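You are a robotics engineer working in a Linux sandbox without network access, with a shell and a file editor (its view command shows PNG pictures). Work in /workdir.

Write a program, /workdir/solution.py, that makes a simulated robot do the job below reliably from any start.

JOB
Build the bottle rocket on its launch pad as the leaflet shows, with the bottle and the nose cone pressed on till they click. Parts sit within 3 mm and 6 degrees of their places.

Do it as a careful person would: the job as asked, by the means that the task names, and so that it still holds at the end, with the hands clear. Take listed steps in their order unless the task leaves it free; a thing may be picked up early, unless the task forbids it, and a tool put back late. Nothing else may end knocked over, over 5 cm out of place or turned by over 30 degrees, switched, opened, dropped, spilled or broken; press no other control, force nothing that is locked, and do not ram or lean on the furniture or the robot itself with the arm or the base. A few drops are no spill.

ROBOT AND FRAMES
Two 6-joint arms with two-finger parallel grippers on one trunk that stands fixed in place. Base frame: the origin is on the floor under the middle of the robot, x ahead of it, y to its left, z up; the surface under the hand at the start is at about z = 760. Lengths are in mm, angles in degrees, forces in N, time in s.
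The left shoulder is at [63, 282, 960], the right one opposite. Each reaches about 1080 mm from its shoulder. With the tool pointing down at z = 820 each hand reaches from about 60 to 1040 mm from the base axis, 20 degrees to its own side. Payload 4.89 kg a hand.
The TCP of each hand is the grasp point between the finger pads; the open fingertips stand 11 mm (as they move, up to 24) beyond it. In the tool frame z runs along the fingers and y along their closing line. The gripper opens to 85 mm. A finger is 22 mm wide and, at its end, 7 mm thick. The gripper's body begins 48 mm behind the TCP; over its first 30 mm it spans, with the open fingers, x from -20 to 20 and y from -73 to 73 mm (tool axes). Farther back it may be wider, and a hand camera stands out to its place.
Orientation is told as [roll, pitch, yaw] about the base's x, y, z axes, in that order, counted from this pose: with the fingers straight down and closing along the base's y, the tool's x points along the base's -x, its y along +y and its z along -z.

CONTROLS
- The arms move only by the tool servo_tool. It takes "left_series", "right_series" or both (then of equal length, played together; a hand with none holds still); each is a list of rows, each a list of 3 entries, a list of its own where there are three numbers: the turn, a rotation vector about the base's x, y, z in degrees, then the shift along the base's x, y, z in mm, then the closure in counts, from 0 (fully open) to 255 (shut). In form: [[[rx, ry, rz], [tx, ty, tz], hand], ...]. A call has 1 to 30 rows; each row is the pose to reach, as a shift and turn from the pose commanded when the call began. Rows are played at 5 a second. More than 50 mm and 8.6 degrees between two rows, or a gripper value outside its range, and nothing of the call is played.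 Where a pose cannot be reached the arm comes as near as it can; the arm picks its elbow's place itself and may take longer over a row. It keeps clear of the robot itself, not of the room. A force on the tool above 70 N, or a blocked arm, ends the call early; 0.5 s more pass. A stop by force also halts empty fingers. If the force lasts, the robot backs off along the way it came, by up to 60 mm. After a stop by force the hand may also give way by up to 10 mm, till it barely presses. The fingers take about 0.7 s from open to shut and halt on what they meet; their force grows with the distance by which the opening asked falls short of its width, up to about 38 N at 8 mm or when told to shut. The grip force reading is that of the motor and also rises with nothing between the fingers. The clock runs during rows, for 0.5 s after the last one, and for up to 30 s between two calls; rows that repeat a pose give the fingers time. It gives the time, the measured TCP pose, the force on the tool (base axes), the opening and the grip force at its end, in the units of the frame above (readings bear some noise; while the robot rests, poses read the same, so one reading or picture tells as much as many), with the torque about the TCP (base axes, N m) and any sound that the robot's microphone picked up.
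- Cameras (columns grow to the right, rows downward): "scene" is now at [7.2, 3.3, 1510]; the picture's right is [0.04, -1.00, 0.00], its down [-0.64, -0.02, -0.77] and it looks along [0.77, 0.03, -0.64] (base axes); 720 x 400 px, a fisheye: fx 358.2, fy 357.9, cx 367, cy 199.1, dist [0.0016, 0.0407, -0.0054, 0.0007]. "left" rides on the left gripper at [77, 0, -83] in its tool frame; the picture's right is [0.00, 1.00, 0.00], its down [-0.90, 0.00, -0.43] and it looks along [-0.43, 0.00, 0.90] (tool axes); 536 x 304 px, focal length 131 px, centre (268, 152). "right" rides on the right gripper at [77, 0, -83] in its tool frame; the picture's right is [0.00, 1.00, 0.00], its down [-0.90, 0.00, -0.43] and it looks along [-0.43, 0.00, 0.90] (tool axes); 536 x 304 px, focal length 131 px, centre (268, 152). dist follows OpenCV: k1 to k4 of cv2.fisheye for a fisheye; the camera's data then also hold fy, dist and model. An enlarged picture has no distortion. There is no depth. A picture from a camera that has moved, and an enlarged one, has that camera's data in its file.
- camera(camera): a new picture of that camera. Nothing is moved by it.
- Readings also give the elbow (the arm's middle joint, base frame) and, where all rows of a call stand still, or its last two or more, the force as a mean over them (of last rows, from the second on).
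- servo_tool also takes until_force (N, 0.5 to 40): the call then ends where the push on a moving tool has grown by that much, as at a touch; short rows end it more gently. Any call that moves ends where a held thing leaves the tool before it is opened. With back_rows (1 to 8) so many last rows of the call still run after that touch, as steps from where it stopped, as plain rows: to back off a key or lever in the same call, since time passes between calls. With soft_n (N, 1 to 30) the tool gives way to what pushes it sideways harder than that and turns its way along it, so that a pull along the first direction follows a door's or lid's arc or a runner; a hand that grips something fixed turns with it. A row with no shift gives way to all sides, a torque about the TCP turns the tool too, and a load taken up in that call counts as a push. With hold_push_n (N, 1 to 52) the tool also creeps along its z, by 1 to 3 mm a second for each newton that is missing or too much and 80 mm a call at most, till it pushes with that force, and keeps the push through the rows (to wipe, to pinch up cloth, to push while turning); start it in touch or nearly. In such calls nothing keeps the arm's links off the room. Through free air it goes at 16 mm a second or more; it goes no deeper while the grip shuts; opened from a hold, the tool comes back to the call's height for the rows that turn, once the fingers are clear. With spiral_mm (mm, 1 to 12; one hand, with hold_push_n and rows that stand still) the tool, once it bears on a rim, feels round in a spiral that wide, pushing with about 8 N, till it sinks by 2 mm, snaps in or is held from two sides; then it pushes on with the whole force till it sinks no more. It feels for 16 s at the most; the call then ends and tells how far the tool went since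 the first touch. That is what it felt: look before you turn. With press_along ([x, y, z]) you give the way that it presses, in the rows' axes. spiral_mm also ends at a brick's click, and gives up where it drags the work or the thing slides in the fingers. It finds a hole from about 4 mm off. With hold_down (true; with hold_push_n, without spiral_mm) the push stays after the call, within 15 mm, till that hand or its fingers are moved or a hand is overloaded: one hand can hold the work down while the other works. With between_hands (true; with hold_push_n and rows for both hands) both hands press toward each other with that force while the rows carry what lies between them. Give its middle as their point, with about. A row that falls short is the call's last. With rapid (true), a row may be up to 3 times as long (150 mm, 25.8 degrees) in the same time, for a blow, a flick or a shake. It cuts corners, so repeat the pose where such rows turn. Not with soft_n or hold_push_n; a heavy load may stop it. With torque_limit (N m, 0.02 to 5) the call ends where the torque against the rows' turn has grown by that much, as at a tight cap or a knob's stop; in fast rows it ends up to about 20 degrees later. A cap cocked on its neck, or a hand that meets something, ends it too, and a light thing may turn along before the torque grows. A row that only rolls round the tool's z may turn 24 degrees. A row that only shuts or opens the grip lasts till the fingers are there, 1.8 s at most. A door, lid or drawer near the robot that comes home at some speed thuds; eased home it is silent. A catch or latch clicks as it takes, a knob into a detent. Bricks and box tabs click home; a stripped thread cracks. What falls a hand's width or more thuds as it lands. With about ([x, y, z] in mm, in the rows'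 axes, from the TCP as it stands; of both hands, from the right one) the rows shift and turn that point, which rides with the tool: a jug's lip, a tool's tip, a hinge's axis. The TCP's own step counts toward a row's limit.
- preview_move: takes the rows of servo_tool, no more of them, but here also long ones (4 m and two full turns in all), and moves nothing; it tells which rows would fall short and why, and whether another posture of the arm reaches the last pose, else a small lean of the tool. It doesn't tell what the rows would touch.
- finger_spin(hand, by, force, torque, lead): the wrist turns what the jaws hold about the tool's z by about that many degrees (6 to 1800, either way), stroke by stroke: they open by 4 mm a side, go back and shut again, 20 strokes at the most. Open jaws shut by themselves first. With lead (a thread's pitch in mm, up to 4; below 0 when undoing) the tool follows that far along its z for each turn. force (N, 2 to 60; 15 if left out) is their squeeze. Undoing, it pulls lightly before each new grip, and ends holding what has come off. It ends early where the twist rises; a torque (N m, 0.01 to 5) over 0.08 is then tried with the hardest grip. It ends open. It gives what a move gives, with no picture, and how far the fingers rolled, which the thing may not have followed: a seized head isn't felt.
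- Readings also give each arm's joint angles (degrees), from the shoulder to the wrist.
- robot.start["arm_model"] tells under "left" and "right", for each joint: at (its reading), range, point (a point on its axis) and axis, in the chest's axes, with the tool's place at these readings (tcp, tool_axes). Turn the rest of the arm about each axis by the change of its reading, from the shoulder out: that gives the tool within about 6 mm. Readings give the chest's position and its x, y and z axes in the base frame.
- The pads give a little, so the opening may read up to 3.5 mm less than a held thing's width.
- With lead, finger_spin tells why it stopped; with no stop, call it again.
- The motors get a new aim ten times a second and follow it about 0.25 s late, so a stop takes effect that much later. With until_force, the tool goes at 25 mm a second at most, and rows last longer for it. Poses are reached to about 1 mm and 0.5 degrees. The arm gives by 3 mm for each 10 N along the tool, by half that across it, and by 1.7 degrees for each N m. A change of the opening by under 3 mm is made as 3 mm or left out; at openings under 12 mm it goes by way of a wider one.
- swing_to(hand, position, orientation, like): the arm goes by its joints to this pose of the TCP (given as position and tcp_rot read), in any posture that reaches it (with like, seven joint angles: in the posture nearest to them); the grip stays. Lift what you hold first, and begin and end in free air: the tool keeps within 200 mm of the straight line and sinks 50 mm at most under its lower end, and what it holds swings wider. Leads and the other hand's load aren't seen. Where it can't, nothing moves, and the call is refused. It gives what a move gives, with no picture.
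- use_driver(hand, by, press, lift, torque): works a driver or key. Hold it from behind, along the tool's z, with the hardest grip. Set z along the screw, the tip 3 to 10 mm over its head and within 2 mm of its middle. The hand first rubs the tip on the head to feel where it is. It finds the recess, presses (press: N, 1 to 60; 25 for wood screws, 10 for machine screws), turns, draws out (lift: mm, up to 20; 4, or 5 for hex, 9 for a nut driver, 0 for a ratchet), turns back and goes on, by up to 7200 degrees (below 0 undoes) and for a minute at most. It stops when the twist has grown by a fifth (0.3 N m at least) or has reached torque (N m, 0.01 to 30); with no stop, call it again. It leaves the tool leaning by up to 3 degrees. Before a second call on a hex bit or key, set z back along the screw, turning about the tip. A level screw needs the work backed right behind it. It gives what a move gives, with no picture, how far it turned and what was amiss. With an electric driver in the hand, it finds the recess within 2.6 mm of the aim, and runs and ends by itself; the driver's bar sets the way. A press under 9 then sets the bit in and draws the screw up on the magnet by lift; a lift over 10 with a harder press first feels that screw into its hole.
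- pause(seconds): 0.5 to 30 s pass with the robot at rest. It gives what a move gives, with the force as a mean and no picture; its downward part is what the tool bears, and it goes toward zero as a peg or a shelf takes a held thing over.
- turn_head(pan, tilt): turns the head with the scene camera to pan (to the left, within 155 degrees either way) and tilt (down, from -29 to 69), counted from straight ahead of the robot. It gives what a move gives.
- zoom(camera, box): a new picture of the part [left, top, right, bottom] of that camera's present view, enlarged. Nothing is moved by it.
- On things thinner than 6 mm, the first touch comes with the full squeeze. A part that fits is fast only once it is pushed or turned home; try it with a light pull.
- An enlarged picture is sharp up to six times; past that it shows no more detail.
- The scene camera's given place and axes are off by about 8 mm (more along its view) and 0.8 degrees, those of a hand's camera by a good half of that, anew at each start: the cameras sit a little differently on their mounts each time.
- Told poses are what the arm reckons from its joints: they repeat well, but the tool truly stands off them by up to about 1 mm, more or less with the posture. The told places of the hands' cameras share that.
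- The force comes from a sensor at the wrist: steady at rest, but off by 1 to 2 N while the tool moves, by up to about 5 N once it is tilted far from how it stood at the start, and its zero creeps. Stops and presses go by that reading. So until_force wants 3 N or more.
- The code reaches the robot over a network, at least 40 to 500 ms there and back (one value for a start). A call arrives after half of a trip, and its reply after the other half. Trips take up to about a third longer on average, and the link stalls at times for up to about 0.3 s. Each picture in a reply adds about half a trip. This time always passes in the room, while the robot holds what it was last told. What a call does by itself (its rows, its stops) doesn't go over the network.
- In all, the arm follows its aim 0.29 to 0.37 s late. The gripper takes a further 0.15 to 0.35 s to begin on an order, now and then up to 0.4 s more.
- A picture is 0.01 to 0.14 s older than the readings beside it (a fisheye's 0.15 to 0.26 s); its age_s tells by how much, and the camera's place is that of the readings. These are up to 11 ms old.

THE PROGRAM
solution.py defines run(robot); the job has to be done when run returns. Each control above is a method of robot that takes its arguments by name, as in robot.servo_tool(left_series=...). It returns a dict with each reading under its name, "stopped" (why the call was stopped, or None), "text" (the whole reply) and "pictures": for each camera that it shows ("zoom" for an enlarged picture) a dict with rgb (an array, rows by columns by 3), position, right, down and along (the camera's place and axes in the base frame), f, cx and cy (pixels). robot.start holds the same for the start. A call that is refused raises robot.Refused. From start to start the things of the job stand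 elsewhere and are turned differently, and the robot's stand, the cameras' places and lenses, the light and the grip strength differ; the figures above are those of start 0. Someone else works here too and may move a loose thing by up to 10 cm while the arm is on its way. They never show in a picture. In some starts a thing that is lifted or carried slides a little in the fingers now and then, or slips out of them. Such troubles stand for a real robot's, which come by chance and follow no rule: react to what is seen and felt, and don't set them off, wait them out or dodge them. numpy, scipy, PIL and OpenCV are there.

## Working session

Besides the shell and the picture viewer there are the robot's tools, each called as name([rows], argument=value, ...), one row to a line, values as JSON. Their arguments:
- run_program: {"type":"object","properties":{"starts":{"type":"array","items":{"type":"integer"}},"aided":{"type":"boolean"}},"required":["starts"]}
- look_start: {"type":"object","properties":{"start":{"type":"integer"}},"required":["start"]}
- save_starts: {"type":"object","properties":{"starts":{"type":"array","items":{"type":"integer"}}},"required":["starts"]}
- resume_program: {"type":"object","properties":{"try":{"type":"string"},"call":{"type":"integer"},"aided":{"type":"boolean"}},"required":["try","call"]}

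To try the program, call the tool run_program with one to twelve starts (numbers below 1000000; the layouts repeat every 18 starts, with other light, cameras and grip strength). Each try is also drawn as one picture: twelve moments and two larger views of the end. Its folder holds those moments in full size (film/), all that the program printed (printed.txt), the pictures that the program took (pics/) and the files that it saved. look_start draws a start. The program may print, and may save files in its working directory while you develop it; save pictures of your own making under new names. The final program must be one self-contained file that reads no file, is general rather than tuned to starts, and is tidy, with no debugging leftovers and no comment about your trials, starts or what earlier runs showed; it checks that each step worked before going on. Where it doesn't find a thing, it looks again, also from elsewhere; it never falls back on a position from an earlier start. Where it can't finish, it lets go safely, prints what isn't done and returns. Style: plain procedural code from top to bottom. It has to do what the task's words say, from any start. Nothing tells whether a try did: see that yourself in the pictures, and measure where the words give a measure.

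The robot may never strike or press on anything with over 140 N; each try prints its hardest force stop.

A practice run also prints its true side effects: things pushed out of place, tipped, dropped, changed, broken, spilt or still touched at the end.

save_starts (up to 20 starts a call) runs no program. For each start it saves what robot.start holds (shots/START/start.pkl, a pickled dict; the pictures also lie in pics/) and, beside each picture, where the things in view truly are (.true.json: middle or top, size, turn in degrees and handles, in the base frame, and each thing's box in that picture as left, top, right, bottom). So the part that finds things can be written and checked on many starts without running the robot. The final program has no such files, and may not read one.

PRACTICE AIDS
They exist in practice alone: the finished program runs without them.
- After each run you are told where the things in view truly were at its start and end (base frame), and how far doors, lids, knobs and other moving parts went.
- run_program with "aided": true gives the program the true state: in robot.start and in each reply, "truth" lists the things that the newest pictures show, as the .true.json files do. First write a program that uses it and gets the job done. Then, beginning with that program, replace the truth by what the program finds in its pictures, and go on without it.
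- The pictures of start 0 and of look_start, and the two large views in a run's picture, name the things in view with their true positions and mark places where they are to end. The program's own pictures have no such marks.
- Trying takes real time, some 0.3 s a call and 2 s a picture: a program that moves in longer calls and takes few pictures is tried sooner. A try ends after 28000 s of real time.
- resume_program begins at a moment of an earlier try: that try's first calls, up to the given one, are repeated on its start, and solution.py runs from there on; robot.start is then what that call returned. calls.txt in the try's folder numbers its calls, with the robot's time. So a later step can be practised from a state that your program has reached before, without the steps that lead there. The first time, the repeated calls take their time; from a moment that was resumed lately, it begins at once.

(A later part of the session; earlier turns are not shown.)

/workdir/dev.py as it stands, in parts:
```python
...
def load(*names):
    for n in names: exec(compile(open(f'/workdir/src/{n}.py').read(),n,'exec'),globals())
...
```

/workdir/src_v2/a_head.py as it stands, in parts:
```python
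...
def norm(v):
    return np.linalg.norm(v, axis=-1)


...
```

run_program(starts=[18,19,20,21,22,23,24,25,26,27,28,29])

```text
start 18: the program ran to its end; ended at 534 s after 274 calls; force stops 0; side effects: none; picture: runs/028_start18/film.png
truly, at the start (base frame, mm): launch pad middle [871.0, 57.0, 802.0], turned -82.0 degrees; fin collar middle [811.0, 206.0, 791.0], turned 140.0 degrees; rocket fin middle [881.0, 324.0, 800.0], turned 5.0 degrees; rocket fin middle [884.0, 284.0, 800.0], turned 5.0 degrees; rocket fin middle [888.0, 244.0, 800.0], turned 5.0 degrees; rocket fin middle [891.0, 204.0, 800.0], turned 5.0 degrees; rocket bottle middle [839.0, -219.0, 794.0], turned 4.0 degrees; nose cone middle [828.0, -117.0, 805.0], turned -90.0 degrees; glue gun switch middle [865.0, -366.0, 846.0], turned to -12.0 degrees (shut -12.0, open 12.0); hot glue stick middle [865.0, -436.0, 865.0], turned 0.0 degrees; rocket second parts board middle [860.0, -155.0, 772.0], turned -90.0 degrees; hot glue gun middle [865.0, -396.0, 815.0], turned 90.0 degrees; glue gun trigger middle [865.0, -405.0, 804.0], slid to -0.0 (shut 0.0, open 10.0); rocket first parts board middle [845.0, 260.0, 770.0], turned -85.0 degrees; short bottle sleeve middle [825.0, 455.0, 804.0], turned -90.0 degrees
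truly, at the end (base frame, mm): launch pad middle [872.0, 58.0, 802.0], turned -83.0 degrees; fin collar middle [872.0, 58.0, 812.0], turned 92.0 degrees; rocket fin middle [871.0, 106.0, 824.0], turned 92.0 degrees; rocket fin middle [825.0, 57.0, 824.0], turned -178.0 degrees; rocket fin middle [874.0, 10.0, 824.0], turned -88.0 degrees; rocket fin middle [920.0, 60.0, 824.0], turned 2.0 degrees; rocket bottle middle [872.0, 58.0, 892.0], turned -133.0 degrees; nose cone middle [872.0, 58.0, 979.0], turned -83.0 degrees; glue gun switch middle [865.0, -366.0, 846.0], turned to -12.0 degrees (shut -12.0, open 12.0); short bottle sleeve middle [825.0, 455.0, 804.0], turned -90.0 degrees; hot glue stick middle [865.0, -436.0, 865.0], turned 0.0 degrees; hot glue gun middle [865.0, -396.0, 815.0], turned 90.0 degrees; glue gun trigger middle [865.0, -405.0, 804.0], slid to -0.0 (shut 0.0, open 10.0); rocket first parts board middle [844.0, 261.0, 770.0], turned -85.0 degrees; tall bottle sleeve middle [825.0, 585.0, 817.0], turned -90.0 degrees; rocket second parts board middle [860.0, -155.0, 772.0], turned -90.0 degrees
truly, parts that move: glue gun switch turns from -12 (shut) to 12 (open) degrees: -12 at the start, -12 to -12 on the way, -12 at the end; glue gun trigger slides from 0 (shut) to 10 (open) mm: -0 at the start, -0 to -0 on the way, -0 at the end
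The rocket is built.

start 19: the program ran to its end; ended at 459 s after 256 calls; force stops 0; side effects: none; picture: runs/028_start19/film.png
truly, at the start (base frame, mm): launch pad middle [853.0, 47.0, 802.0], turned -85.0 degrees; fin collar middle [818.0, 245.0, 791.0], turned -88.0 degrees; rocket fin middle [901.0, 308.0, 800.0], turned 2.0 degrees; rocket fin middle [902.0, 268.0, 800.0], turned 2.0 degrees; rocket fin middle [904.0, 228.0, 800.0], turned 2.0 degrees; rocket fin middle [905.0, 189.0, 800.0], turned 2.0 degrees; rocket bottle middle [859.0, -209.0, 794.0], turned 50.0 degrees; nose cone middle [828.0, -117.0, 805.0], turned -90.0 degrees; short bottle sleeve middle [825.0, 455.0, 804.0], turned -90.0 degrees; rocket first parts board middle [861.0, 247.0, 770.0], turned -88.0 degrees; tall bottle sleeve middle [825.0, 585.0, 817.0], turned -90.0 degrees; glue gun switch middle [865.0, -366.0, 846.0], turned to -12.0 degrees (shut -12.0, open 12.0); rocket second parts board middle [860.0, -155.0, 772.0], turned -90.0 degrees; plain bank tube middle [955.0, 460.0, 810.0], turned -90.0 degrees
truly, at the end (base frame, mm): launch pad middle [852.0, 49.0, 802.0], turned -83.0 degrees; fin collar middle [852.0, 49.0, 812.0], turned -86.0 degrees; rocket fin middle [849.0, 97.0, 824.0], turned 94.0 degrees; rocket fin middle [804.0, 46.0, 824.0], turned -176.0 degrees; rocket fin middle [855.0, 2.0, 824.0], turned -86.0 degrees; rocket fin middle [900.0, 52.0, 824.0], turned 4.0 degrees; rocket bottle middle [852.0, 49.0, 892.0], turned -133.0 degrees; nose cone middle [852.0, 49.0, 979.0], turned -88.0 degrees; glue gun switch middle [865.0, -366.0, 846.0], turned to -12.0 degrees (shut -12.0, open 12.0); short bottle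 sleeve middle [825.0, 455.0, 804.0], turned -90.0 degrees; hot glue gun middle [865.0, -396.0, 815.0], turned 90.0 degrees; glue gun trigger middle [865.0, -405.0, 804.0], slid to -0.0 (shut 0.0, open 10.0); rocket first parts board middle [861.0, 246.0, 770.0], turned -88.0 degrees; tall bottle sleeve middle [825.0, 585.0, 817.0], turned -90.0 degrees; rocket second parts board middle [860.0, -155.0, 772.0], turned -90.0 degrees
truly, parts that move: glue gun switch turns from -12 (shut) to 12 (open) degrees: -12 at the start, -12 to -12 on the way, -12 at the end; glue gun trigger slides from 0 (shut) to 10 (open) mm: -0 at the start, -0 to -0 on the way, -0 at the end
The rocket is built.

start 20: the program ran to its end; ended at 501 s after 258 calls; force stops 0; side effects: none; picture: runs/028_start20/film.png
truly, at the start (base frame, mm): launch pad middle [674.0, 75.0, 802.0], turned -98.0 degrees; fin collar middle [662.0, 257.0, 791.0], turned -87.0 degrees; rocket fin middle [744.0, 320.0, 800.0], turned 3.0 degrees; rocket fin middle [746.0, 280.0, 800.0], turned 3.0 degrees; rocket fin middle [748.0, 241.0, 800.0], turned 3.0 degrees; rocket fin middle [749.0, 201.0, 800.0], turned 3.0 degrees; rocket bottle middle [746.0, -86.0, 795.0], turned 152.0 degrees; nose cone middle [680.0, -148.0, 805.0], turned -85.0 degrees; short bottle sleeve middle [675.0, 455.0, 804.0], turned -90.0 degrees; tall bottle sleeve middle [675.0, 585.0, 817.0], turned -90.0 degrees; plain bank tube middle [805.0, 460.0, 810.0], turned -90.0 degrees; rocket first parts board middle [705.0, 259.0, 770.0], turned -87.0 degrees; rocket second parts board middle [715.0, -183.0, 772.0], turned -85.0 degrees; glue gun switch middle [715.0, -366.0, 846.0], turned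 to -12.0 degrees (shut -12.0, open 12.0); slotted card lid middle [805.0, 590.0, 767.0], turned -90.0 degrees; hot glue stick middle [715.0, -436.0, 865.0], turned 0.0 degrees
truly, at the end (base frame, mm): launch pad middle [674.0, 75.0, 802.0], turned -98.0 degrees; fin collar middle [674.0, 75.0, 812.0], turned -89.0 degrees; rocket fin middle [673.0, 123.0, 824.0], turned 91.0 degrees; rocket fin middle [721.0, 77.0, 824.0], turned 1.0 degrees; rocket fin middle [675.0, 28.0, 824.0], turned -89.0 degrees; rocket fin middle [626.0, 74.0, 824.0], turned -179.0 degrees; rocket bottle middle [674.0, 75.0, 892.0], turned 149.0 degrees; nose cone middle [674.0, 75.0, 979.0], turned -69.0 degrees; glue gun switch middle [715.0, -366.0, 846.0], turned to -12.0 degrees (shut -12.0, open 12.0); short bottle sleeve middle [675.0, 455.0, 804.0], turned -90.0 degrees; hot glue gun middle [715.0, -396.0, 815.0], turned 90.0 degrees; glue gun trigger middle [715.0, -405.0, 804.0], slid to -0.0 (shut 0.0, open 10.0); rocket first parts board middle [705.0, 259.0, 770.0], turned -87.0 degrees; rocket second parts board middle [715.0, -183.0, 772.0], turned -85.0 degrees; tall bottle sleeve middle [675.0, 585.0, 817.0], turned -90.0 degrees; plain bank tube middle [805.0, 460.0, 810.0], turned -90.0 degrees
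truly, parts that move: glue gun switch turns from -12 (shut) to 12 (open) degrees: -12 at the start, -12 to -12 on the way, -12 at the end; glue gun trigger slides from 0 (shut) to 10 (open) mm: -0 at the start, -0 to -0 on the way, -0 at the end
The rocket is built.

start 21: the program ran to its end; ended at 439 s after 261 calls; force stops 0; side effects: none; picture: runs/028_start21/film.png
truly, at the start (base frame, mm): launch pad middle [819.0, -22.0, 802.0], turned -83.0 degrees; fin collar middle [772.0, 214.0, 791.0], turned -106.0 degrees; rocket fin middle [852.0, 215.0, 800.0], turned 0.0 degrees; rocket fin middle [852.0, 175.0, 800.0], turned 0.0 degrees; rocket fin middle [852.0, 135.0, 800.0], turned 0.0 degrees; rocket bottle middle [866.0, -199.0, 794.0], turned 144.0 degrees; nose cone middle [776.0, -223.0, 805.0], turned -91.0 degrees; short bottle sleeve middle [775.0, 355.0, 804.0], turned -90.0 degrees; tall bottle sleeve middle [775.0, 485.0, 817.0], turned -90.0 degrees; plain bank tube middle [905.0, 360.0, 810.0], turned -90.0 degrees; rocket first parts board middle [810.0, 155.0, 770.0], turned -90.0 degrees; cardboard disc middle [775.0, 615.0, 761.0], turned -90.0 degrees; slotted card lid middle [905.0, 490.0, 767.0], turned -90.0 degrees
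truly, at the end (base frame, mm): launch pad middle [819.0, -22.0, 802.0], turned -86.0 degrees; fin collar middle [819.0, -22.0, 812.0], turned -92.0 degrees; rocket fin middle [820.0, 26.0, 824.0], turned 88.0 degrees; rocket fin middle [771.0, -21.0, 824.0], turned 178.0 degrees; rocket fin middle [818.0, -70.0, 824.0], turned -92.0 degrees; rocket fin middle [867.0, -24.0, 824.0], turned -2.0 degrees; rocket bottle middle [819.0, -22.0, 892.0], turned -134.0 degrees; nose cone middle [819.0, -22.0, 979.0], turned -78.0 degrees; short bottle sleeve middle [775.0, 355.0, 804.0], turned -90.0 degrees; tall bottle sleeve middle [775.0, 485.0, 817.0], turned -90.0 degrees; rocket second parts board middle [807.0, -261.0, 772.0], turned -91.0 degrees; hot glue gun middle [815.0, -496.0, 815.0], turned 90.0 degrees; glue gun trigger middle [815.0, -505.0, 804.0], slid to -0.0 (shut 0.0, open 10.0); rocket first parts board middle [810.0, 155.0, 770.0], turned -90.0 degrees; plain bank tube middle [905.0, 360.0, 810.0], turned -90.0 degrees
truly, parts that move: glue gun trigger slides from 0 (shut) to 10 (open) mm: -0 at the start, -0 to -0 on the way, -0 at the end; glue gun switch turns from -12 (shut) to 12 (open) degrees: -12 at the start, -12 to -12 on the way, -12 at the end
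The rocket is built.

start 22: the program ran to its end; ended at 395 s after 237 calls; force stops 0; side effects: none; picture: runs/028_start22/film.png
truly, at the start (base frame, mm): launch pad middle [790.0, 39.0, 802.0], turned -78.0 degrees; fin collar middle [765.0, 229.0, 791.0], turned -83.0 degrees; rocket fin middle [842.0, 299.0, 800.0], turned 7.0 degrees; rocket fin middle [847.0, 260.0, 800.0], turned 7.0 degrees; rocket fin middle [851.0, 220.0, 800.0], turned 7.0 degrees; rocket fin middle [856.0, 180.0, 800.0], turned 7.0 degrees; rocket bottle middle [853.0, -205.0, 842.0], turned -86.0 degrees; nose cone middle [781.0, -130.0, 805.0], turned -86.0 degrees; short bottle sleeve middle [775.0, 455.0, 804.0], turned -90.0 degrees; glue gun switch middle [815.0, -366.0, 846.0], turned to -12.0 degrees (shut -12.0, open 12.0); rocket first parts board middle [808.0, 235.0, 770.0], turned -83.0 degrees
truly, at the end (base frame, mm): launch pad middle [790.0, 39.0, 802.0], turned -78.0 degrees; fin collar middle [790.0, 40.0, 812.0], turned -91.0 degrees; rocket fin middle [791.0, 87.0, 824.0], turned 89.0 degrees; rocket fin middle [743.0, 40.0, 824.0], turned 179.0 degrees; rocket fin middle [789.0, -8.0, 824.0], turned -91.0 degrees; rocket fin middle [838.0, 39.0, 824.0], turned -1.0 degrees; rocket bottle middle [790.0, 40.0, 892.0], turned -78.0 degrees; nose cone middle [790.0, 40.0, 979.0], turned -72.0 degrees; glue gun switch middle [815.0, -366.0, 846.0], turned to -12.0 degrees (shut -12.0, open 12.0); hot glue stick middle [815.0, -436.0, 865.0], turned 0.0 degrees; short bottle sleeve middle [775.0, 455.0, 804.0], turned -90.0 degrees; hot glue gun middle [815.0, -396.0, 815.0], turned 90.0 degrees; rocket first parts board middle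 [808.0, 235.0, 770.0], turned -83.0 degrees; tall bottle sleeve middle [775.0, 585.0, 817.0], turned -90.0 degrees; rocket second parts board middle [816.0, -165.0, 772.0], turned -86.0 degrees
truly, parts that move: glue gun switch turns from -12 (shut) to 12 (open) degrees: -12 at the start, -12 to -12 on the way, -12 at the end; glue gun trigger slides from 0 (shut) to 10 (open) mm: -0 at the start, -0 to -0 on the way, -0 at the end
The rocket is built.

start 23: the program ran to its end; ended at 468 s after 252 calls; force stops 0; side effects: none; picture: runs/028_start23/film.png
truly, at the start (base frame, mm): launch pad middle [779.0, 99.0, 802.0], turned -94.0 degrees; fin collar middle [717.0, 305.0, 791.0], turned -90.0 degrees; rocket fin middle [802.0, 365.0, 800.0], turned 0.0 degrees; rocket fin middle [802.0, 325.0, 800.0], turned 0.0 degrees; rocket fin middle [802.0, 285.0, 800.0], turned 0.0 degrees; rocket fin middle [802.0, 245.0, 800.0], turned 0.0 degrees; rocket bottle middle [795.0, -147.0, 842.0], turned -90.0 degrees; nose cone middle [728.0, -67.0, 805.0], turned -90.0 degrees; rocket second parts board middle [760.0, -105.0, 772.0], turned -90.0 degrees; glue gun switch middle [765.0, -316.0, 846.0], turned to -12.0 degrees (shut -12.0, open 12.0); short bottle sleeve middle [725.0, 505.0, 804.0], turned -90.0 degrees; rocket first parts board middle [760.0, 305.0, 770.0], turned -90.0 degrees; hot glue stick middle [765.0, -386.0, 865.0], turned 0.0 degrees; hot glue gun middle [765.0, -346.0, 815.0], turned 90.0 degrees; glue gun trigger middle [765.0, -355.0, 804.0], slid to -0.0 (shut 0.0, open 10.0); tall bottle sleeve middle [725.0, 635.0, 817.0], turned -90.0 degrees
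truly, at the end (base frame, mm): launch pad middle [778.0, 99.0, 802.0], turned -94.0 degrees; fin collar middle [778.0, 99.0, 812.0], turned -90.0 degrees; rocket fin middle [779.0, 147.0, 824.0], turned 90.0 degrees; rocket fin middle [826.0, 99.0, 824.0], turned 0.0 degrees; rocket fin middle [778.0, 51.0, 824.0], turned -90.0 degrees; rocket fin middle [731.0, 99.0, 824.0], turned 180.0 degrees; rocket bottle middle [778.0, 99.0, 892.0], turned -68.0 degrees; nose cone middle [778.0, 99.0, 979.0], turned -76.0 degrees; glue gun switch middle [765.0, -316.0, 846.0], turned to -12.0 degrees (shut -12.0, open 12.0); hot glue gun middle [765.0, -346.0, 815.0], turned 90.0 degrees; glue gun trigger middle [765.0, -355.0, 804.0], slid to -0.0 (shut 0.0, open 10.0); short bottle sleeve middle [725.0, 505.0, 804.0], turned -90.0 degrees; rocket first parts board middle [760.0, 305.0, 770.0], turned -90.0 degrees; hot glue stick middle [877.0, -345.0, 813.0], turned 61.0 degrees; rocket second parts board middle [760.0, -105.0, 772.0], turned -90.0 degrees; tall bottle sleeve middle [725.0, 635.0, 817.0], turned -90.0 degrees
truly, parts that move: glue gun switch turns from -12 (shut) to 12 (open) degrees: -12 at the start, -12 to -12 on the way, -12 at the end; glue gun trigger slides from 0 (shut) to 10 (open) mm: -0 at the start, -0 to -0 on the way, -0 at the end
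The rocket is built.

start 24: the program ran to its end; ended at 450 s after 245 calls; force stops 0; side effects: none; picture: runs/028_start24/film.png
truly, at the start (base frame, mm): launch pad middle [867.0, 30.0, 802.0], turned -84.0 degrees; fin collar middle [811.0, 176.0, 791.0], turned 139.0 degrees; rocket fin middle [891.0, 301.0, 800.0], turned 1.0 degrees; rocket fin middle [892.0, 262.0, 800.0], turned 1.0 degrees; rocket fin middle [893.0, 222.0, 800.0], turned 1.0 degrees; rocket fin middle [894.0, 182.0, 800.0], turned 1.0 degrees; rocket bottle middle [830.0, -212.0, 794.0], turned 81.0 degrees; nose cone middle [828.0, -117.0, 805.0], turned -90.0 degrees; short bottle sleeve middle [825.0, 455.0, 804.0], turned -90.0 degrees; rocket second parts board middle [860.0, -155.0, 772.0], turned -90.0 degrees; glue gun switch middle [865.0, -366.0, 846.0], turned to -12.0 degrees (shut -12.0, open 12.0); tall bottle sleeve middle [825.0, 585.0, 817.0], turned -90.0 degrees; rocket first parts board middle [851.0, 240.0, 770.0], turned -89.0 degrees; hot glue stick middle [865.0, -436.0, 865.0], turned 0.0 degrees; hot glue gun middle [865.0, -396.0, 815.0], turned 90.0 degrees; glue gun trigger middle [865.0, -405.0, 804.0], slid to -0.0 (shut 0.0, open 10.0)
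truly, at the end (base frame, mm): launch pad middle [867.0, 30.0, 802.0], turned -84.0 degrees; fin collar middle [867.0, 30.0, 812.0], turned -180.0 degrees; rocket fin middle [867.0, 78.0, 824.0], turned 90.0 degrees; rocket fin middle [820.0, 30.0, 824.0], turned -180.0 degrees; rocket fin middle [868.0, -18.0, 824.0], turned -90.0 degrees; rocket fin middle [915.0, 30.0, 824.0], turned 0.0 degrees; rocket bottle middle [867.0, 30.0, 892.0], turned -133.0 degrees; nose cone middle [867.0, 30.0, 979.0], turned -90.0 degrees; glue gun switch middle [865.0, -366.0, 846.0], turned to -12.0 degrees (shut -12.0, open 12.0); short bottle sleeve middle [825.0, 455.0, 804.0], turned -90.0 degrees; hot glue stick middle [865.0, -436.0, 865.0], turned 0.0 degrees; hot glue gun middle [865.0, -396.0, 815.0], turned 90.0 degrees; glue gun trigger middle [865.0, -405.0, 804.0], slid to -0.0 (shut 0.0, open 10.0); rocket first parts board middle [851.0, 240.0, 770.0], turned -88.0 degrees; tall bottle sleeve middle [825.0, 585.0, 817.0], turned -90.0 degrees; rocket second parts board middle [860.0, -155.0, 772.0], turned -90.0 degrees
truly, parts that move: glue gun switch turns from -12 (shut) to 12 (open) degrees: -12 at the start, -12 to -12 on the way, -12 at the end; glue gun trigger slides from 0 (shut) to 10 (open) mm: -0 at the start, -0 to -0 on the way, -0 at the end
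The rocket is built.

start 25: the program ran to its end; ended at 420 s after 237 calls; force stops 0; side effects: none; picture: runs/028_start25/film.png
truly, at the start (base frame, mm): launch pad middle [841.0, 86.0, 802.0], turned -91.0 degrees; fin collar middle [770.0, 368.0, 791.0], turned -174.0 degrees; rocket fin middle [853.0, 357.0, 800.0], turned -1.0 degrees; rocket fin middle [853.0, 317.0, 800.0], turned -1.0 degrees; rocket fin middle [852.0, 277.0, 800.0], turned -1.0 degrees; rocket fin middle [852.0, 237.0, 800.0], turned -1.0 degrees; rocket bottle middle [749.0, -160.0, 794.0], turned -143.0 degrees; nose cone middle [775.0, -73.0, 805.0], turned -90.0 degrees; glue gun switch middle [815.0, -316.0, 846.0], turned to -12.0 degrees (shut -12.0, open 12.0); hot glue stick middle [815.0, -386.0, 865.0], turned 0.0 degrees; hot glue gun middle [815.0, -346.0, 815.0], turned 90.0 degrees; glue gun trigger middle [815.0, -355.0, 804.0], slid to -0.0 (shut 0.0, open 10.0); rocket second parts board middle [807.0, -110.0, 772.0], turned -90.0 degrees; short bottle sleeve middle [775.0, 505.0, 804.0], turned -90.0 degrees; rocket first parts board middle [811.0, 298.0, 770.0], turned -91.0 degrees; hot glue stick middle [927.0, -345.0, 813.0], turned 61.0 degrees
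truly, at the end (base frame, mm): launch pad middle [841.0, 86.0, 802.0], turned -91.0 degrees; fin collar middle [841.0, 86.0, 812.0], turned -179.0 degrees; rocket fin middle [841.0, 134.0, 824.0], turned 91.0 degrees; rocket fin middle [794.0, 85.0, 824.0], turned -179.0 degrees; rocket fin middle [842.0, 38.0, 824.0], turned -89.0 degrees; rocket fin middle [889.0, 87.0, 824.0], turned 1.0 degrees; rocket bottle middle [841.0, 86.0, 892.0], turned -131.0 degrees; nose cone middle [841.0, 86.0, 979.0], turned -74.0 degrees; hot glue stick middle [815.0, -386.0, 865.0], turned 0.0 degrees; glue gun switch middle [815.0, -316.0, 846.0], turned to -12.0 degrees (shut -12.0, open 12.0); hot glue gun middle [815.0, -346.0, 815.0], turned 90.0 degrees; glue gun trigger middle [815.0, -355.0, 804.0], slid to -0.0 (shut 0.0, open 10.0); short bottle sleeve middle [775.0, 505.0, 804.0], turned -90.0 degrees; rocket first parts board middle [811.0, 298.0, 770.0], turned -91.0 degrees; rocket second parts board middle [807.0, -110.0, 772.0], turned -90.0 degrees; tall bottle sleeve middle [775.0, 635.0, 817.0], turned -90.0 degrees
truly, parts that move: glue gun switch turns from -12 (shut) to 12 (open) degrees: -12 at the start, -12 to -12 on the way, -12 at the end; glue gun trigger slides from 0 (shut) to 10 (open) mm: -0 at the start, -0 to -0 on the way, -0 at the end
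The rocket is built.

start 26: the program ran to its end; ended at 433 s after 262 calls; force stops 0; side effects: none; picture: runs/028_start26/film.png
truly, at the start (base frame, mm): launch pad middle [679.0, -49.0, 802.0], turned -90.0 degrees; fin collar middle [828.0, 198.0, 782.0], turned 2.0 degrees; rocket fin middle [709.0, 222.0, 800.0], turned 6.0 degrees; rocket fin middle [714.0, 182.0, 800.0], turned 6.0 degrees; rocket fin middle [718.0, 143.0, 800.0], turned 6.0 degrees; rocket fin middle [722.0, 103.0, 800.0], turned 6.0 degrees; rocket bottle middle [707.0, -317.0, 794.0], turned 49.0 degrees; nose cone middle [678.0, -217.0, 805.0], turned -89.0 degrees; glue gun switch middle [715.0, -466.0, 846.0], turned to -12.0 degrees (shut -12.0, open 12.0); short bottle sleeve middle [675.0, 355.0, 804.0], turned -90.0 degrees; hot glue stick middle [715.0, -536.0, 865.0], turned 0.0 degrees; plain bank tube middle [805.0, 360.0, 810.0], turned -90.0 degrees; rocket second parts board middle [711.0, -254.0, 772.0], turned -89.0 degrees; tall bottle sleeve middle [675.0, 485.0, 817.0], turned -90.0 degrees; hot glue gun middle [715.0, -496.0, 815.0], turned 90.0 degrees; rocket first parts board middle [674.0, 158.0, 770.0], turned -84.0 degrees
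truly, at the end (base frame, mm): launch pad middle [679.0, -49.0, 802.0], turned -90.0 degrees; fin collar middle [679.0, -49.0, 812.0], turned 91.0 degrees; rocket fin middle [678.0, -1.0, 824.0], turned 91.0 degrees; rocket fin middle [631.0, -50.0, 824.0], turned -179.0 degrees; rocket fin middle [680.0, -97.0, 824.0], turned -89.0 degrees; rocket fin middle [727.0, -48.0, 824.0], turned 1.0 degrees; rocket bottle middle [679.0, -49.0, 892.0], turned -133.0 degrees; nose cone middle [679.0, -49.0, 979.0], turned -73.0 degrees; short bottle sleeve middle [675.0, 355.0, 804.0], turned -90.0 degrees; glue gun switch middle [715.0, -466.0, 846.0], turned to -12.0 degrees (shut -12.0, open 12.0); tall bottle sleeve middle [675.0, 485.0, 817.0], turned -90.0 degrees; rocket second parts board middle [711.0, -254.0, 772.0], turned -89.0 degrees; hot glue stick middle [715.0, -536.0, 865.0], turned 0.0 degrees; hot glue gun middle [715.0, -496.0, 815.0], turned 90.0 degrees; glue gun trigger middle [715.0, -505.0, 804.0], slid to -0.0 (shut 0.0, open 10.0); rocket first parts board middle [674.0, 158.0, 770.0], turned -84.0 degrees
truly, parts that move: glue gun switch turns from -12 (shut) to 12 (open) degrees: -12 at the start, -12 to -12 on the way, -12 at the end; glue gun trigger slides from 0 (shut) to 10 (open) mm: -0 at the start, -0 to -0 on the way, -0 at the end
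The rocket is built.

start 27: the program ran to its end; ended at 483 s after 271 calls; force stops 0; side effects: none; picture: runs/028_start27/film.png
truly, at the start (base frame, mm): launch pad middle [810.0, 50.0, 802.0], turned -90.0 degrees; fin collar middle [765.0, 187.0, 791.0], turned -59.0 degrees; rocket fin middle [850.0, 329.0, 800.0], turned -1.0 degrees; rocket fin middle [849.0, 289.0, 800.0], turned -1.0 degrees; rocket fin middle [848.0, 249.0, 800.0], turned -1.0 degrees; rocket fin middle [847.0, 209.0, 800.0], turned -1.0 degrees; rocket bottle middle [857.0, -105.0, 794.0], turned -119.0 degrees; nose cone middle [778.0, -117.0, 805.0], turned -90.0 degrees; short bottle sleeve middle [775.0, 455.0, 804.0], turned -90.0 degrees; rocket second parts board middle [810.0, -155.0, 772.0], turned -90.0 degrees; glue gun switch middle [815.0, -366.0, 846.0], turned to -12.0 degrees (shut -12.0, open 12.0); rocket first parts board middle [807.0, 270.0, 770.0], turned -91.0 degrees; tall bottle sleeve middle [775.0, 585.0, 817.0], turned -90.0 degrees; plain bank tube middle [905.0, 460.0, 810.0], turned -90.0 degrees; hot glue stick middle [815.0, -436.0, 865.0], turned 0.0 degrees; hot glue gun middle [815.0, -396.0, 815.0], turned 90.0 degrees
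truly, at the end (base frame, mm): launch pad middle [810.0, 50.0, 802.0], turned -89.0 degrees; fin collar middle [810.0, 50.0, 812.0], turned -89.0 degrees; rocket fin middle [809.0, 97.0, 824.0], turned 91.0 degrees; rocket fin middle [762.0, 48.0, 824.0], turned -179.0 degrees; rocket fin middle [811.0, 2.0, 824.0], turned -89.0 degrees; rocket fin middle [858.0, 51.0, 824.0], turned 1.0 degrees; rocket bottle middle [810.0, 50.0, 892.0], turned -141.0 degrees; nose cone middle [810.0, 50.0, 979.0], turned -83.0 degrees; glue gun switch middle [815.0, -366.0, 846.0], turned to -12.0 degrees (shut -12.0, open 12.0); short bottle sleeve middle [775.0, 455.0, 804.0], turned -90.0 degrees; hot glue gun middle [815.0, -396.0, 815.0], turned 90.0 degrees; rocket first parts board middle [807.0, 270.0, 770.0], turned -91.0 degrees; tall bottle sleeve middle [775.0, 585.0, 817.0], turned -90.0 degrees; rocket second parts board middle [810.0, -155.0, 772.0], turned -90.0 degrees
truly, parts that move: glue gun switch turns from -12 (shut) to 12 (open) degrees: -12 at the start, -12 to -12 on the way, -12 at the end; glue gun trigger slides from 0 (shut) to 10 (open) mm: -0 at the start, -0 to -0 on the way, -0 at the end
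The rocket is built.

start 28: the program ran to its end; ended at 475 s after 257 calls; force stops 0; side effects: none; picture: runs/028_start28/film.png
truly, at the start (base frame, mm): launch pad middle [771.0, -43.0, 802.0], turned -97.0 degrees; fin collar middle [767.0, 155.0, 791.0], turned -90.0 degrees; rocket fin middle [852.0, 215.0, 800.0], turned 0.0 degrees; rocket fin middle [852.0, 175.0, 800.0], turned 0.0 degrees; rocket fin middle [852.0, 135.0, 800.0], turned 0.0 degrees; rocket fin middle [852.0, 95.0, 800.0], turned 0.0 degrees; rocket bottle middle [771.0, -316.0, 795.0], turned 132.0 degrees; nose cone middle [778.0, -217.0, 805.0], turned -90.0 degrees; short bottle sleeve middle [775.0, 355.0, 804.0], turned -90.0 degrees; rocket first parts board middle [810.0, 155.0, 770.0], turned -90.0 degrees; tall bottle sleeve middle [775.0, 485.0, 817.0], turned -90.0 degrees; plain bank tube middle [905.0, 360.0, 810.0], turned -90.0 degrees; slotted card lid middle [905.0, 490.0, 767.0], turned -90.0 degrees; rocket second parts board middle [810.0, -255.0, 772.0], turned -90.0 degrees
truly, at the end (base frame, mm): launch pad middle [771.0, -43.0, 802.0], turned -97.0 degrees; fin collar middle [771.0, -43.0, 812.0], turned -92.0 degrees; rocket fin middle [773.0, 5.0, 824.0], turned 88.0 degrees; rocket fin middle [724.0, -41.0, 824.0], turned 178.0 degrees; rocket fin middle [770.0, -90.0, 824.0], turned -92.0 degrees; rocket fin middle [819.0, -44.0, 824.0], turned -2.0 degrees; rocket bottle middle [771.0, -43.0, 892.0], turned 176.0 degrees; nose cone middle [771.0, -43.0, 979.0], turned -87.0 degrees; short bottle sleeve middle [775.0, 355.0, 804.0], turned -90.0 degrees; tall bottle sleeve middle [775.0, 485.0, 817.0], turned -90.0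 degrees; glue gun switch middle [815.0, -466.0, 846.0], turned to -12.0 degrees (shut -12.0, open 12.0); rocket second parts board middle [810.0, -255.0, 772.0], turned -90.0 degrees; hot glue gun middle [815.0, -496.0, 815.0], turned 90.0 degrees; rocket first parts board middle [810.0, 155.0, 770.0], turned -90.0 degrees; plain bank tube middle [905.0, 360.0, 810.0], turned -90.0 degrees
truly, parts that move: glue gun switch turns from -12 (shut) to 12 (open) degrees: -12 at the start, -12 to -12 on the way, -12 at the end; glue gun trigger slides from 0 (shut) to 10 (open) mm: -0 at the start, -0 to -0 on the way, -0 at the end
The rocket is built.

start 29: the program ran to its end; ended at 523 s after 268 calls; force stops 0; side effects: none; picture: runs/028_start29/film.png
truly, at the start (base frame, mm): launch pad middle [789.0, 117.0, 802.0], turned -90.0 degrees; fin collar middle [716.0, 266.0, 791.0], turned 101.0 degrees; rocket fin middle [802.0, 346.0, 800.0], turned 1.0 degrees; rocket fin middle [803.0, 306.0, 800.0], turned 1.0 degrees; rocket fin middle [803.0, 266.0, 800.0], turned 1.0 degrees; rocket fin middle [804.0, 226.0, 800.0], turned 1.0 degrees; rocket bottle middle [802.0, -74.0, 794.0], turned -146.0 degrees; nose cone middle [726.0, -94.0, 805.0], turned -90.0 degrees; rocket second parts board middle [758.0, -132.0, 772.0], turned -90.0 degrees; glue gun switch middle [765.0, -316.0, 846.0], turned to -12.0 degrees (shut -12.0, open 12.0); short bottle sleeve middle [725.0, 505.0, 804.0], turned -90.0 degrees; hot glue stick middle [765.0, -386.0, 865.0], turned 0.0 degrees; hot glue gun middle [765.0, -346.0, 815.0], turned 90.0 degrees; glue gun trigger middle [765.0, -355.0, 804.0], slid to -0.0 (shut 0.0, open 10.0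); rocket first parts board middle [761.0, 286.0, 770.0], turned -89.0 degrees; tall bottle sleeve middle [725.0, 635.0, 817.0], turned -90.0 degrees
truly, at the end (base frame, mm): launch pad middle [789.0, 118.0, 802.0], turned -89.0 degrees; fin collar middle [789.0, 118.0, 812.0], turned 91.0 degrees; rocket fin middle [788.0, 165.0, 824.0], turned 91.0 degrees; rocket fin middle [741.0, 117.0, 824.0], turned -179.0 degrees; rocket fin middle [789.0, 70.0, 824.0], turned -89.0 degrees; rocket fin middle [836.0, 118.0, 824.0], turned 1.0 degrees; rocket bottle middle [789.0, 118.0, 892.0], turned -122.0 degrees; nose cone middle [789.0, 118.0, 979.0], turned -74.0 degrees; hot glue stick middle [765.0, -386.0, 865.0], turned 0.0 degrees; glue gun switch middle [765.0, -316.0, 846.0], turned to -12.0 degrees (shut -12.0, open 12.0); hot glue gun middle [765.0, -346.0, 815.0], turned 90.0 degrees; short bottle sleeve middle [725.0, 505.0, 804.0], turned -90.0 degrees; rocket first parts board middle [761.0, 286.0, 770.0], turned -89.0 degrees; rocket second parts board middle [758.0, -132.0, 772.0], turned -90.0 degrees; hot glue stick middle [877.0, -345.0, 813.0], turned 61.0 degrees; tall bottle sleeve middle [725.0, 635.0, 817.0], turned -90.0 degrees
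truly, parts that move: glue gun switch turns from -12 (shut) to 12 (open) degrees: -12 at the start, -12 to -12 on the way, -12 at the end; glue gun trigger slides from 0 (shut) to 10 (open) mm: -0 at the start, -0 to -0 on the way, -0 at the end
The rocket is built.
```

View /workdir/runs/028_start26/film.png

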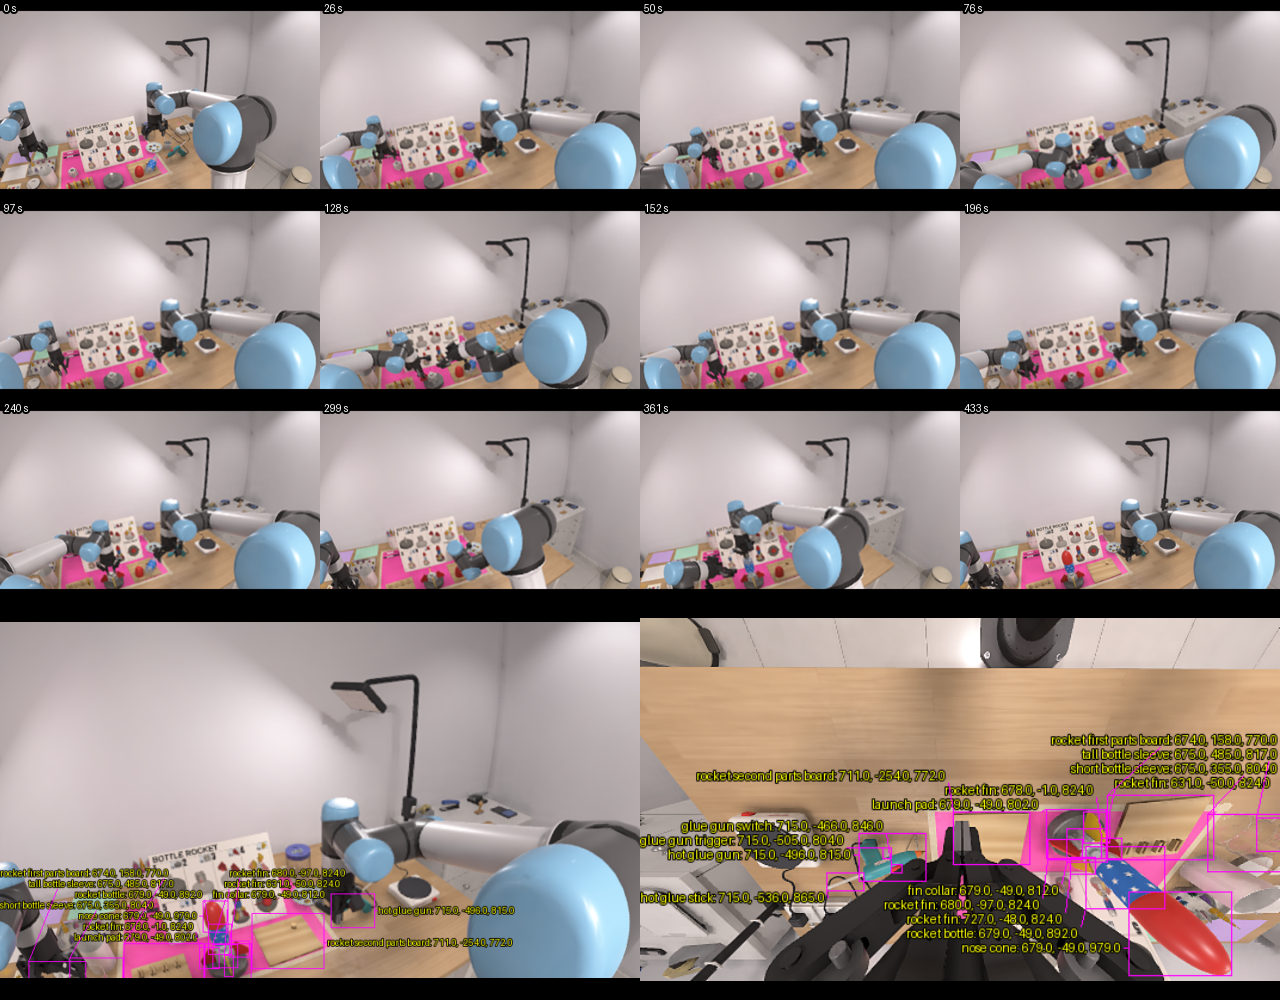

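```bash
cd /workdir && cp solution.py solution_v3_12of12.py && ls runs/028_start26 runs/028_start26/film && ls runs/028_start26/pics | head -20; ls; for s in 18 19 20 21 22 23 24 25 26 27 28 29; do echo $s $(grep -c . runs/028_start$s/calls.txt) $(grep -ci "left the tool" runs/028_start$s/calls.txt) $(grep -ci "snap" runs/028_start$s/calls.txt); done; head -5 runs/028_start26/calls.txt
```

```text
runs/028_start26:
calls.txt
film
film.png
pics
printed.txt
solution.py

runs/028_start26/film:
00_0s.png
01_26s.png
02_50s.png
03_76s.png
04_97s.png
05_128s.png
06_152s.png
07_196s.png
08_240s.png
09_299s.png
10_361s.png
11_433s.png
000_left.json
000_left.png
000_right.json
000_right.png
000_scene.json
000_scene.png
002_zoom.json
002_zoom.png
003_zoom.json
003_zoom.png
005_zoom.json
005_zoom.png
006_zoom.json
006_zoom.png
009_zoom.json
009_zoom.png
011_zoom.json
011_zoom.png
012_zoom.json
012_zoom.png
__pycache__
_e.py
ba.py
body.py
dev.py
e.sh
ed.py
joint.pkl
lg.py
lib0.py
meas.py
mk.sh
mont.py
o.png
o1.png
o2.png
p.sh
pics
q.sh
runs
shots
show_truth.py
solution.py
solution_v3_12of12.py
src
src_v1
src_v2
start0
t1.py
t10.py
t11.py
t12.py
t13.py
t14.py
t15.py
t16.py
t17.py
t2.py
t3.py
t4.py
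t5.py
t6.py
t7.py
t8.py
t9.py
tail.py
v.py
x.sh
x1.py
x2.py
xb.pkl
18 274 0 0
19 256 0 0
20 258 0 0
21 261 0 0
22 237 0 0
23 252 0 0
24 245 0 0
25 237 0 0
26 262 0 0
27 271 0 0
28 257 0 0
29 268 0 0
1 2.3 s servo_tool
2 2.4 s zoom
3 2.5 s zoom
4 4.7 s servo_tool
5 4.7 s zoom
```

```bash
cd /workdir && cat > t18.py <<'EOF'
import pickle, glob, numpy as np, cv2, json
from PIL import Image
tiles=[]
for s in range(18):
    best=None
    fs=sorted(glob.glob(f'runs/*_start{s}/log.pkl'))
    for f in fs[::-1]:
        L=pickle.load(open(f,'rb'))
        if L.get('scene',{}).get('leaflet'): break
    x0,r,l=L['scene']['leaflet']
    acc=None
    us,vs=np.meshgrid(np.linspace(l+5,r-5,420),np.linspace(300,0,300))
    P=np.stack([x0+0.5*vs,us,760+0.866*vs],-1)
    out=np.zeros((300,420,3),np.uint8); bestd=np.full((300,420),1e9)
    for v in L['views'][:8]:
        q=(P-v['camera'][:3,3])@v['camera'][:3,:3]
        px=q[...,:2]/np.maximum(q[...,2:],1)*v['f']+v['centre']
        ok=(px[...,0]>0)&(px[...,0]<535)&(px[...,1]>0)&(px[...,1]<303)&(q[...,2]>0)
        d=np.linalg.norm(q,axis=-1)/v['f']
        im=cv2.remap(v['rgb'],px[...,0].astype('f'),px[...,1].astype('f'),cv2.INTER_LINEAR)
        m=ok&(d<bestd); out[m]=im[m]; bestd[m]=d[m]
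    cv2.putText(out,str(s),(3,20),0,.7,(0,255,0),2)
    tiles.append(out)
M=np.vstack([np.hstack(tiles[i:i+4]+[np.zeros_like(tiles[0])]*(4-len(tiles[i:i+4]))) for i in range(0,18,4)])
Image.fromarray(M).save('o.png')
EOF
python t18.py
```

```text
(no output)
```

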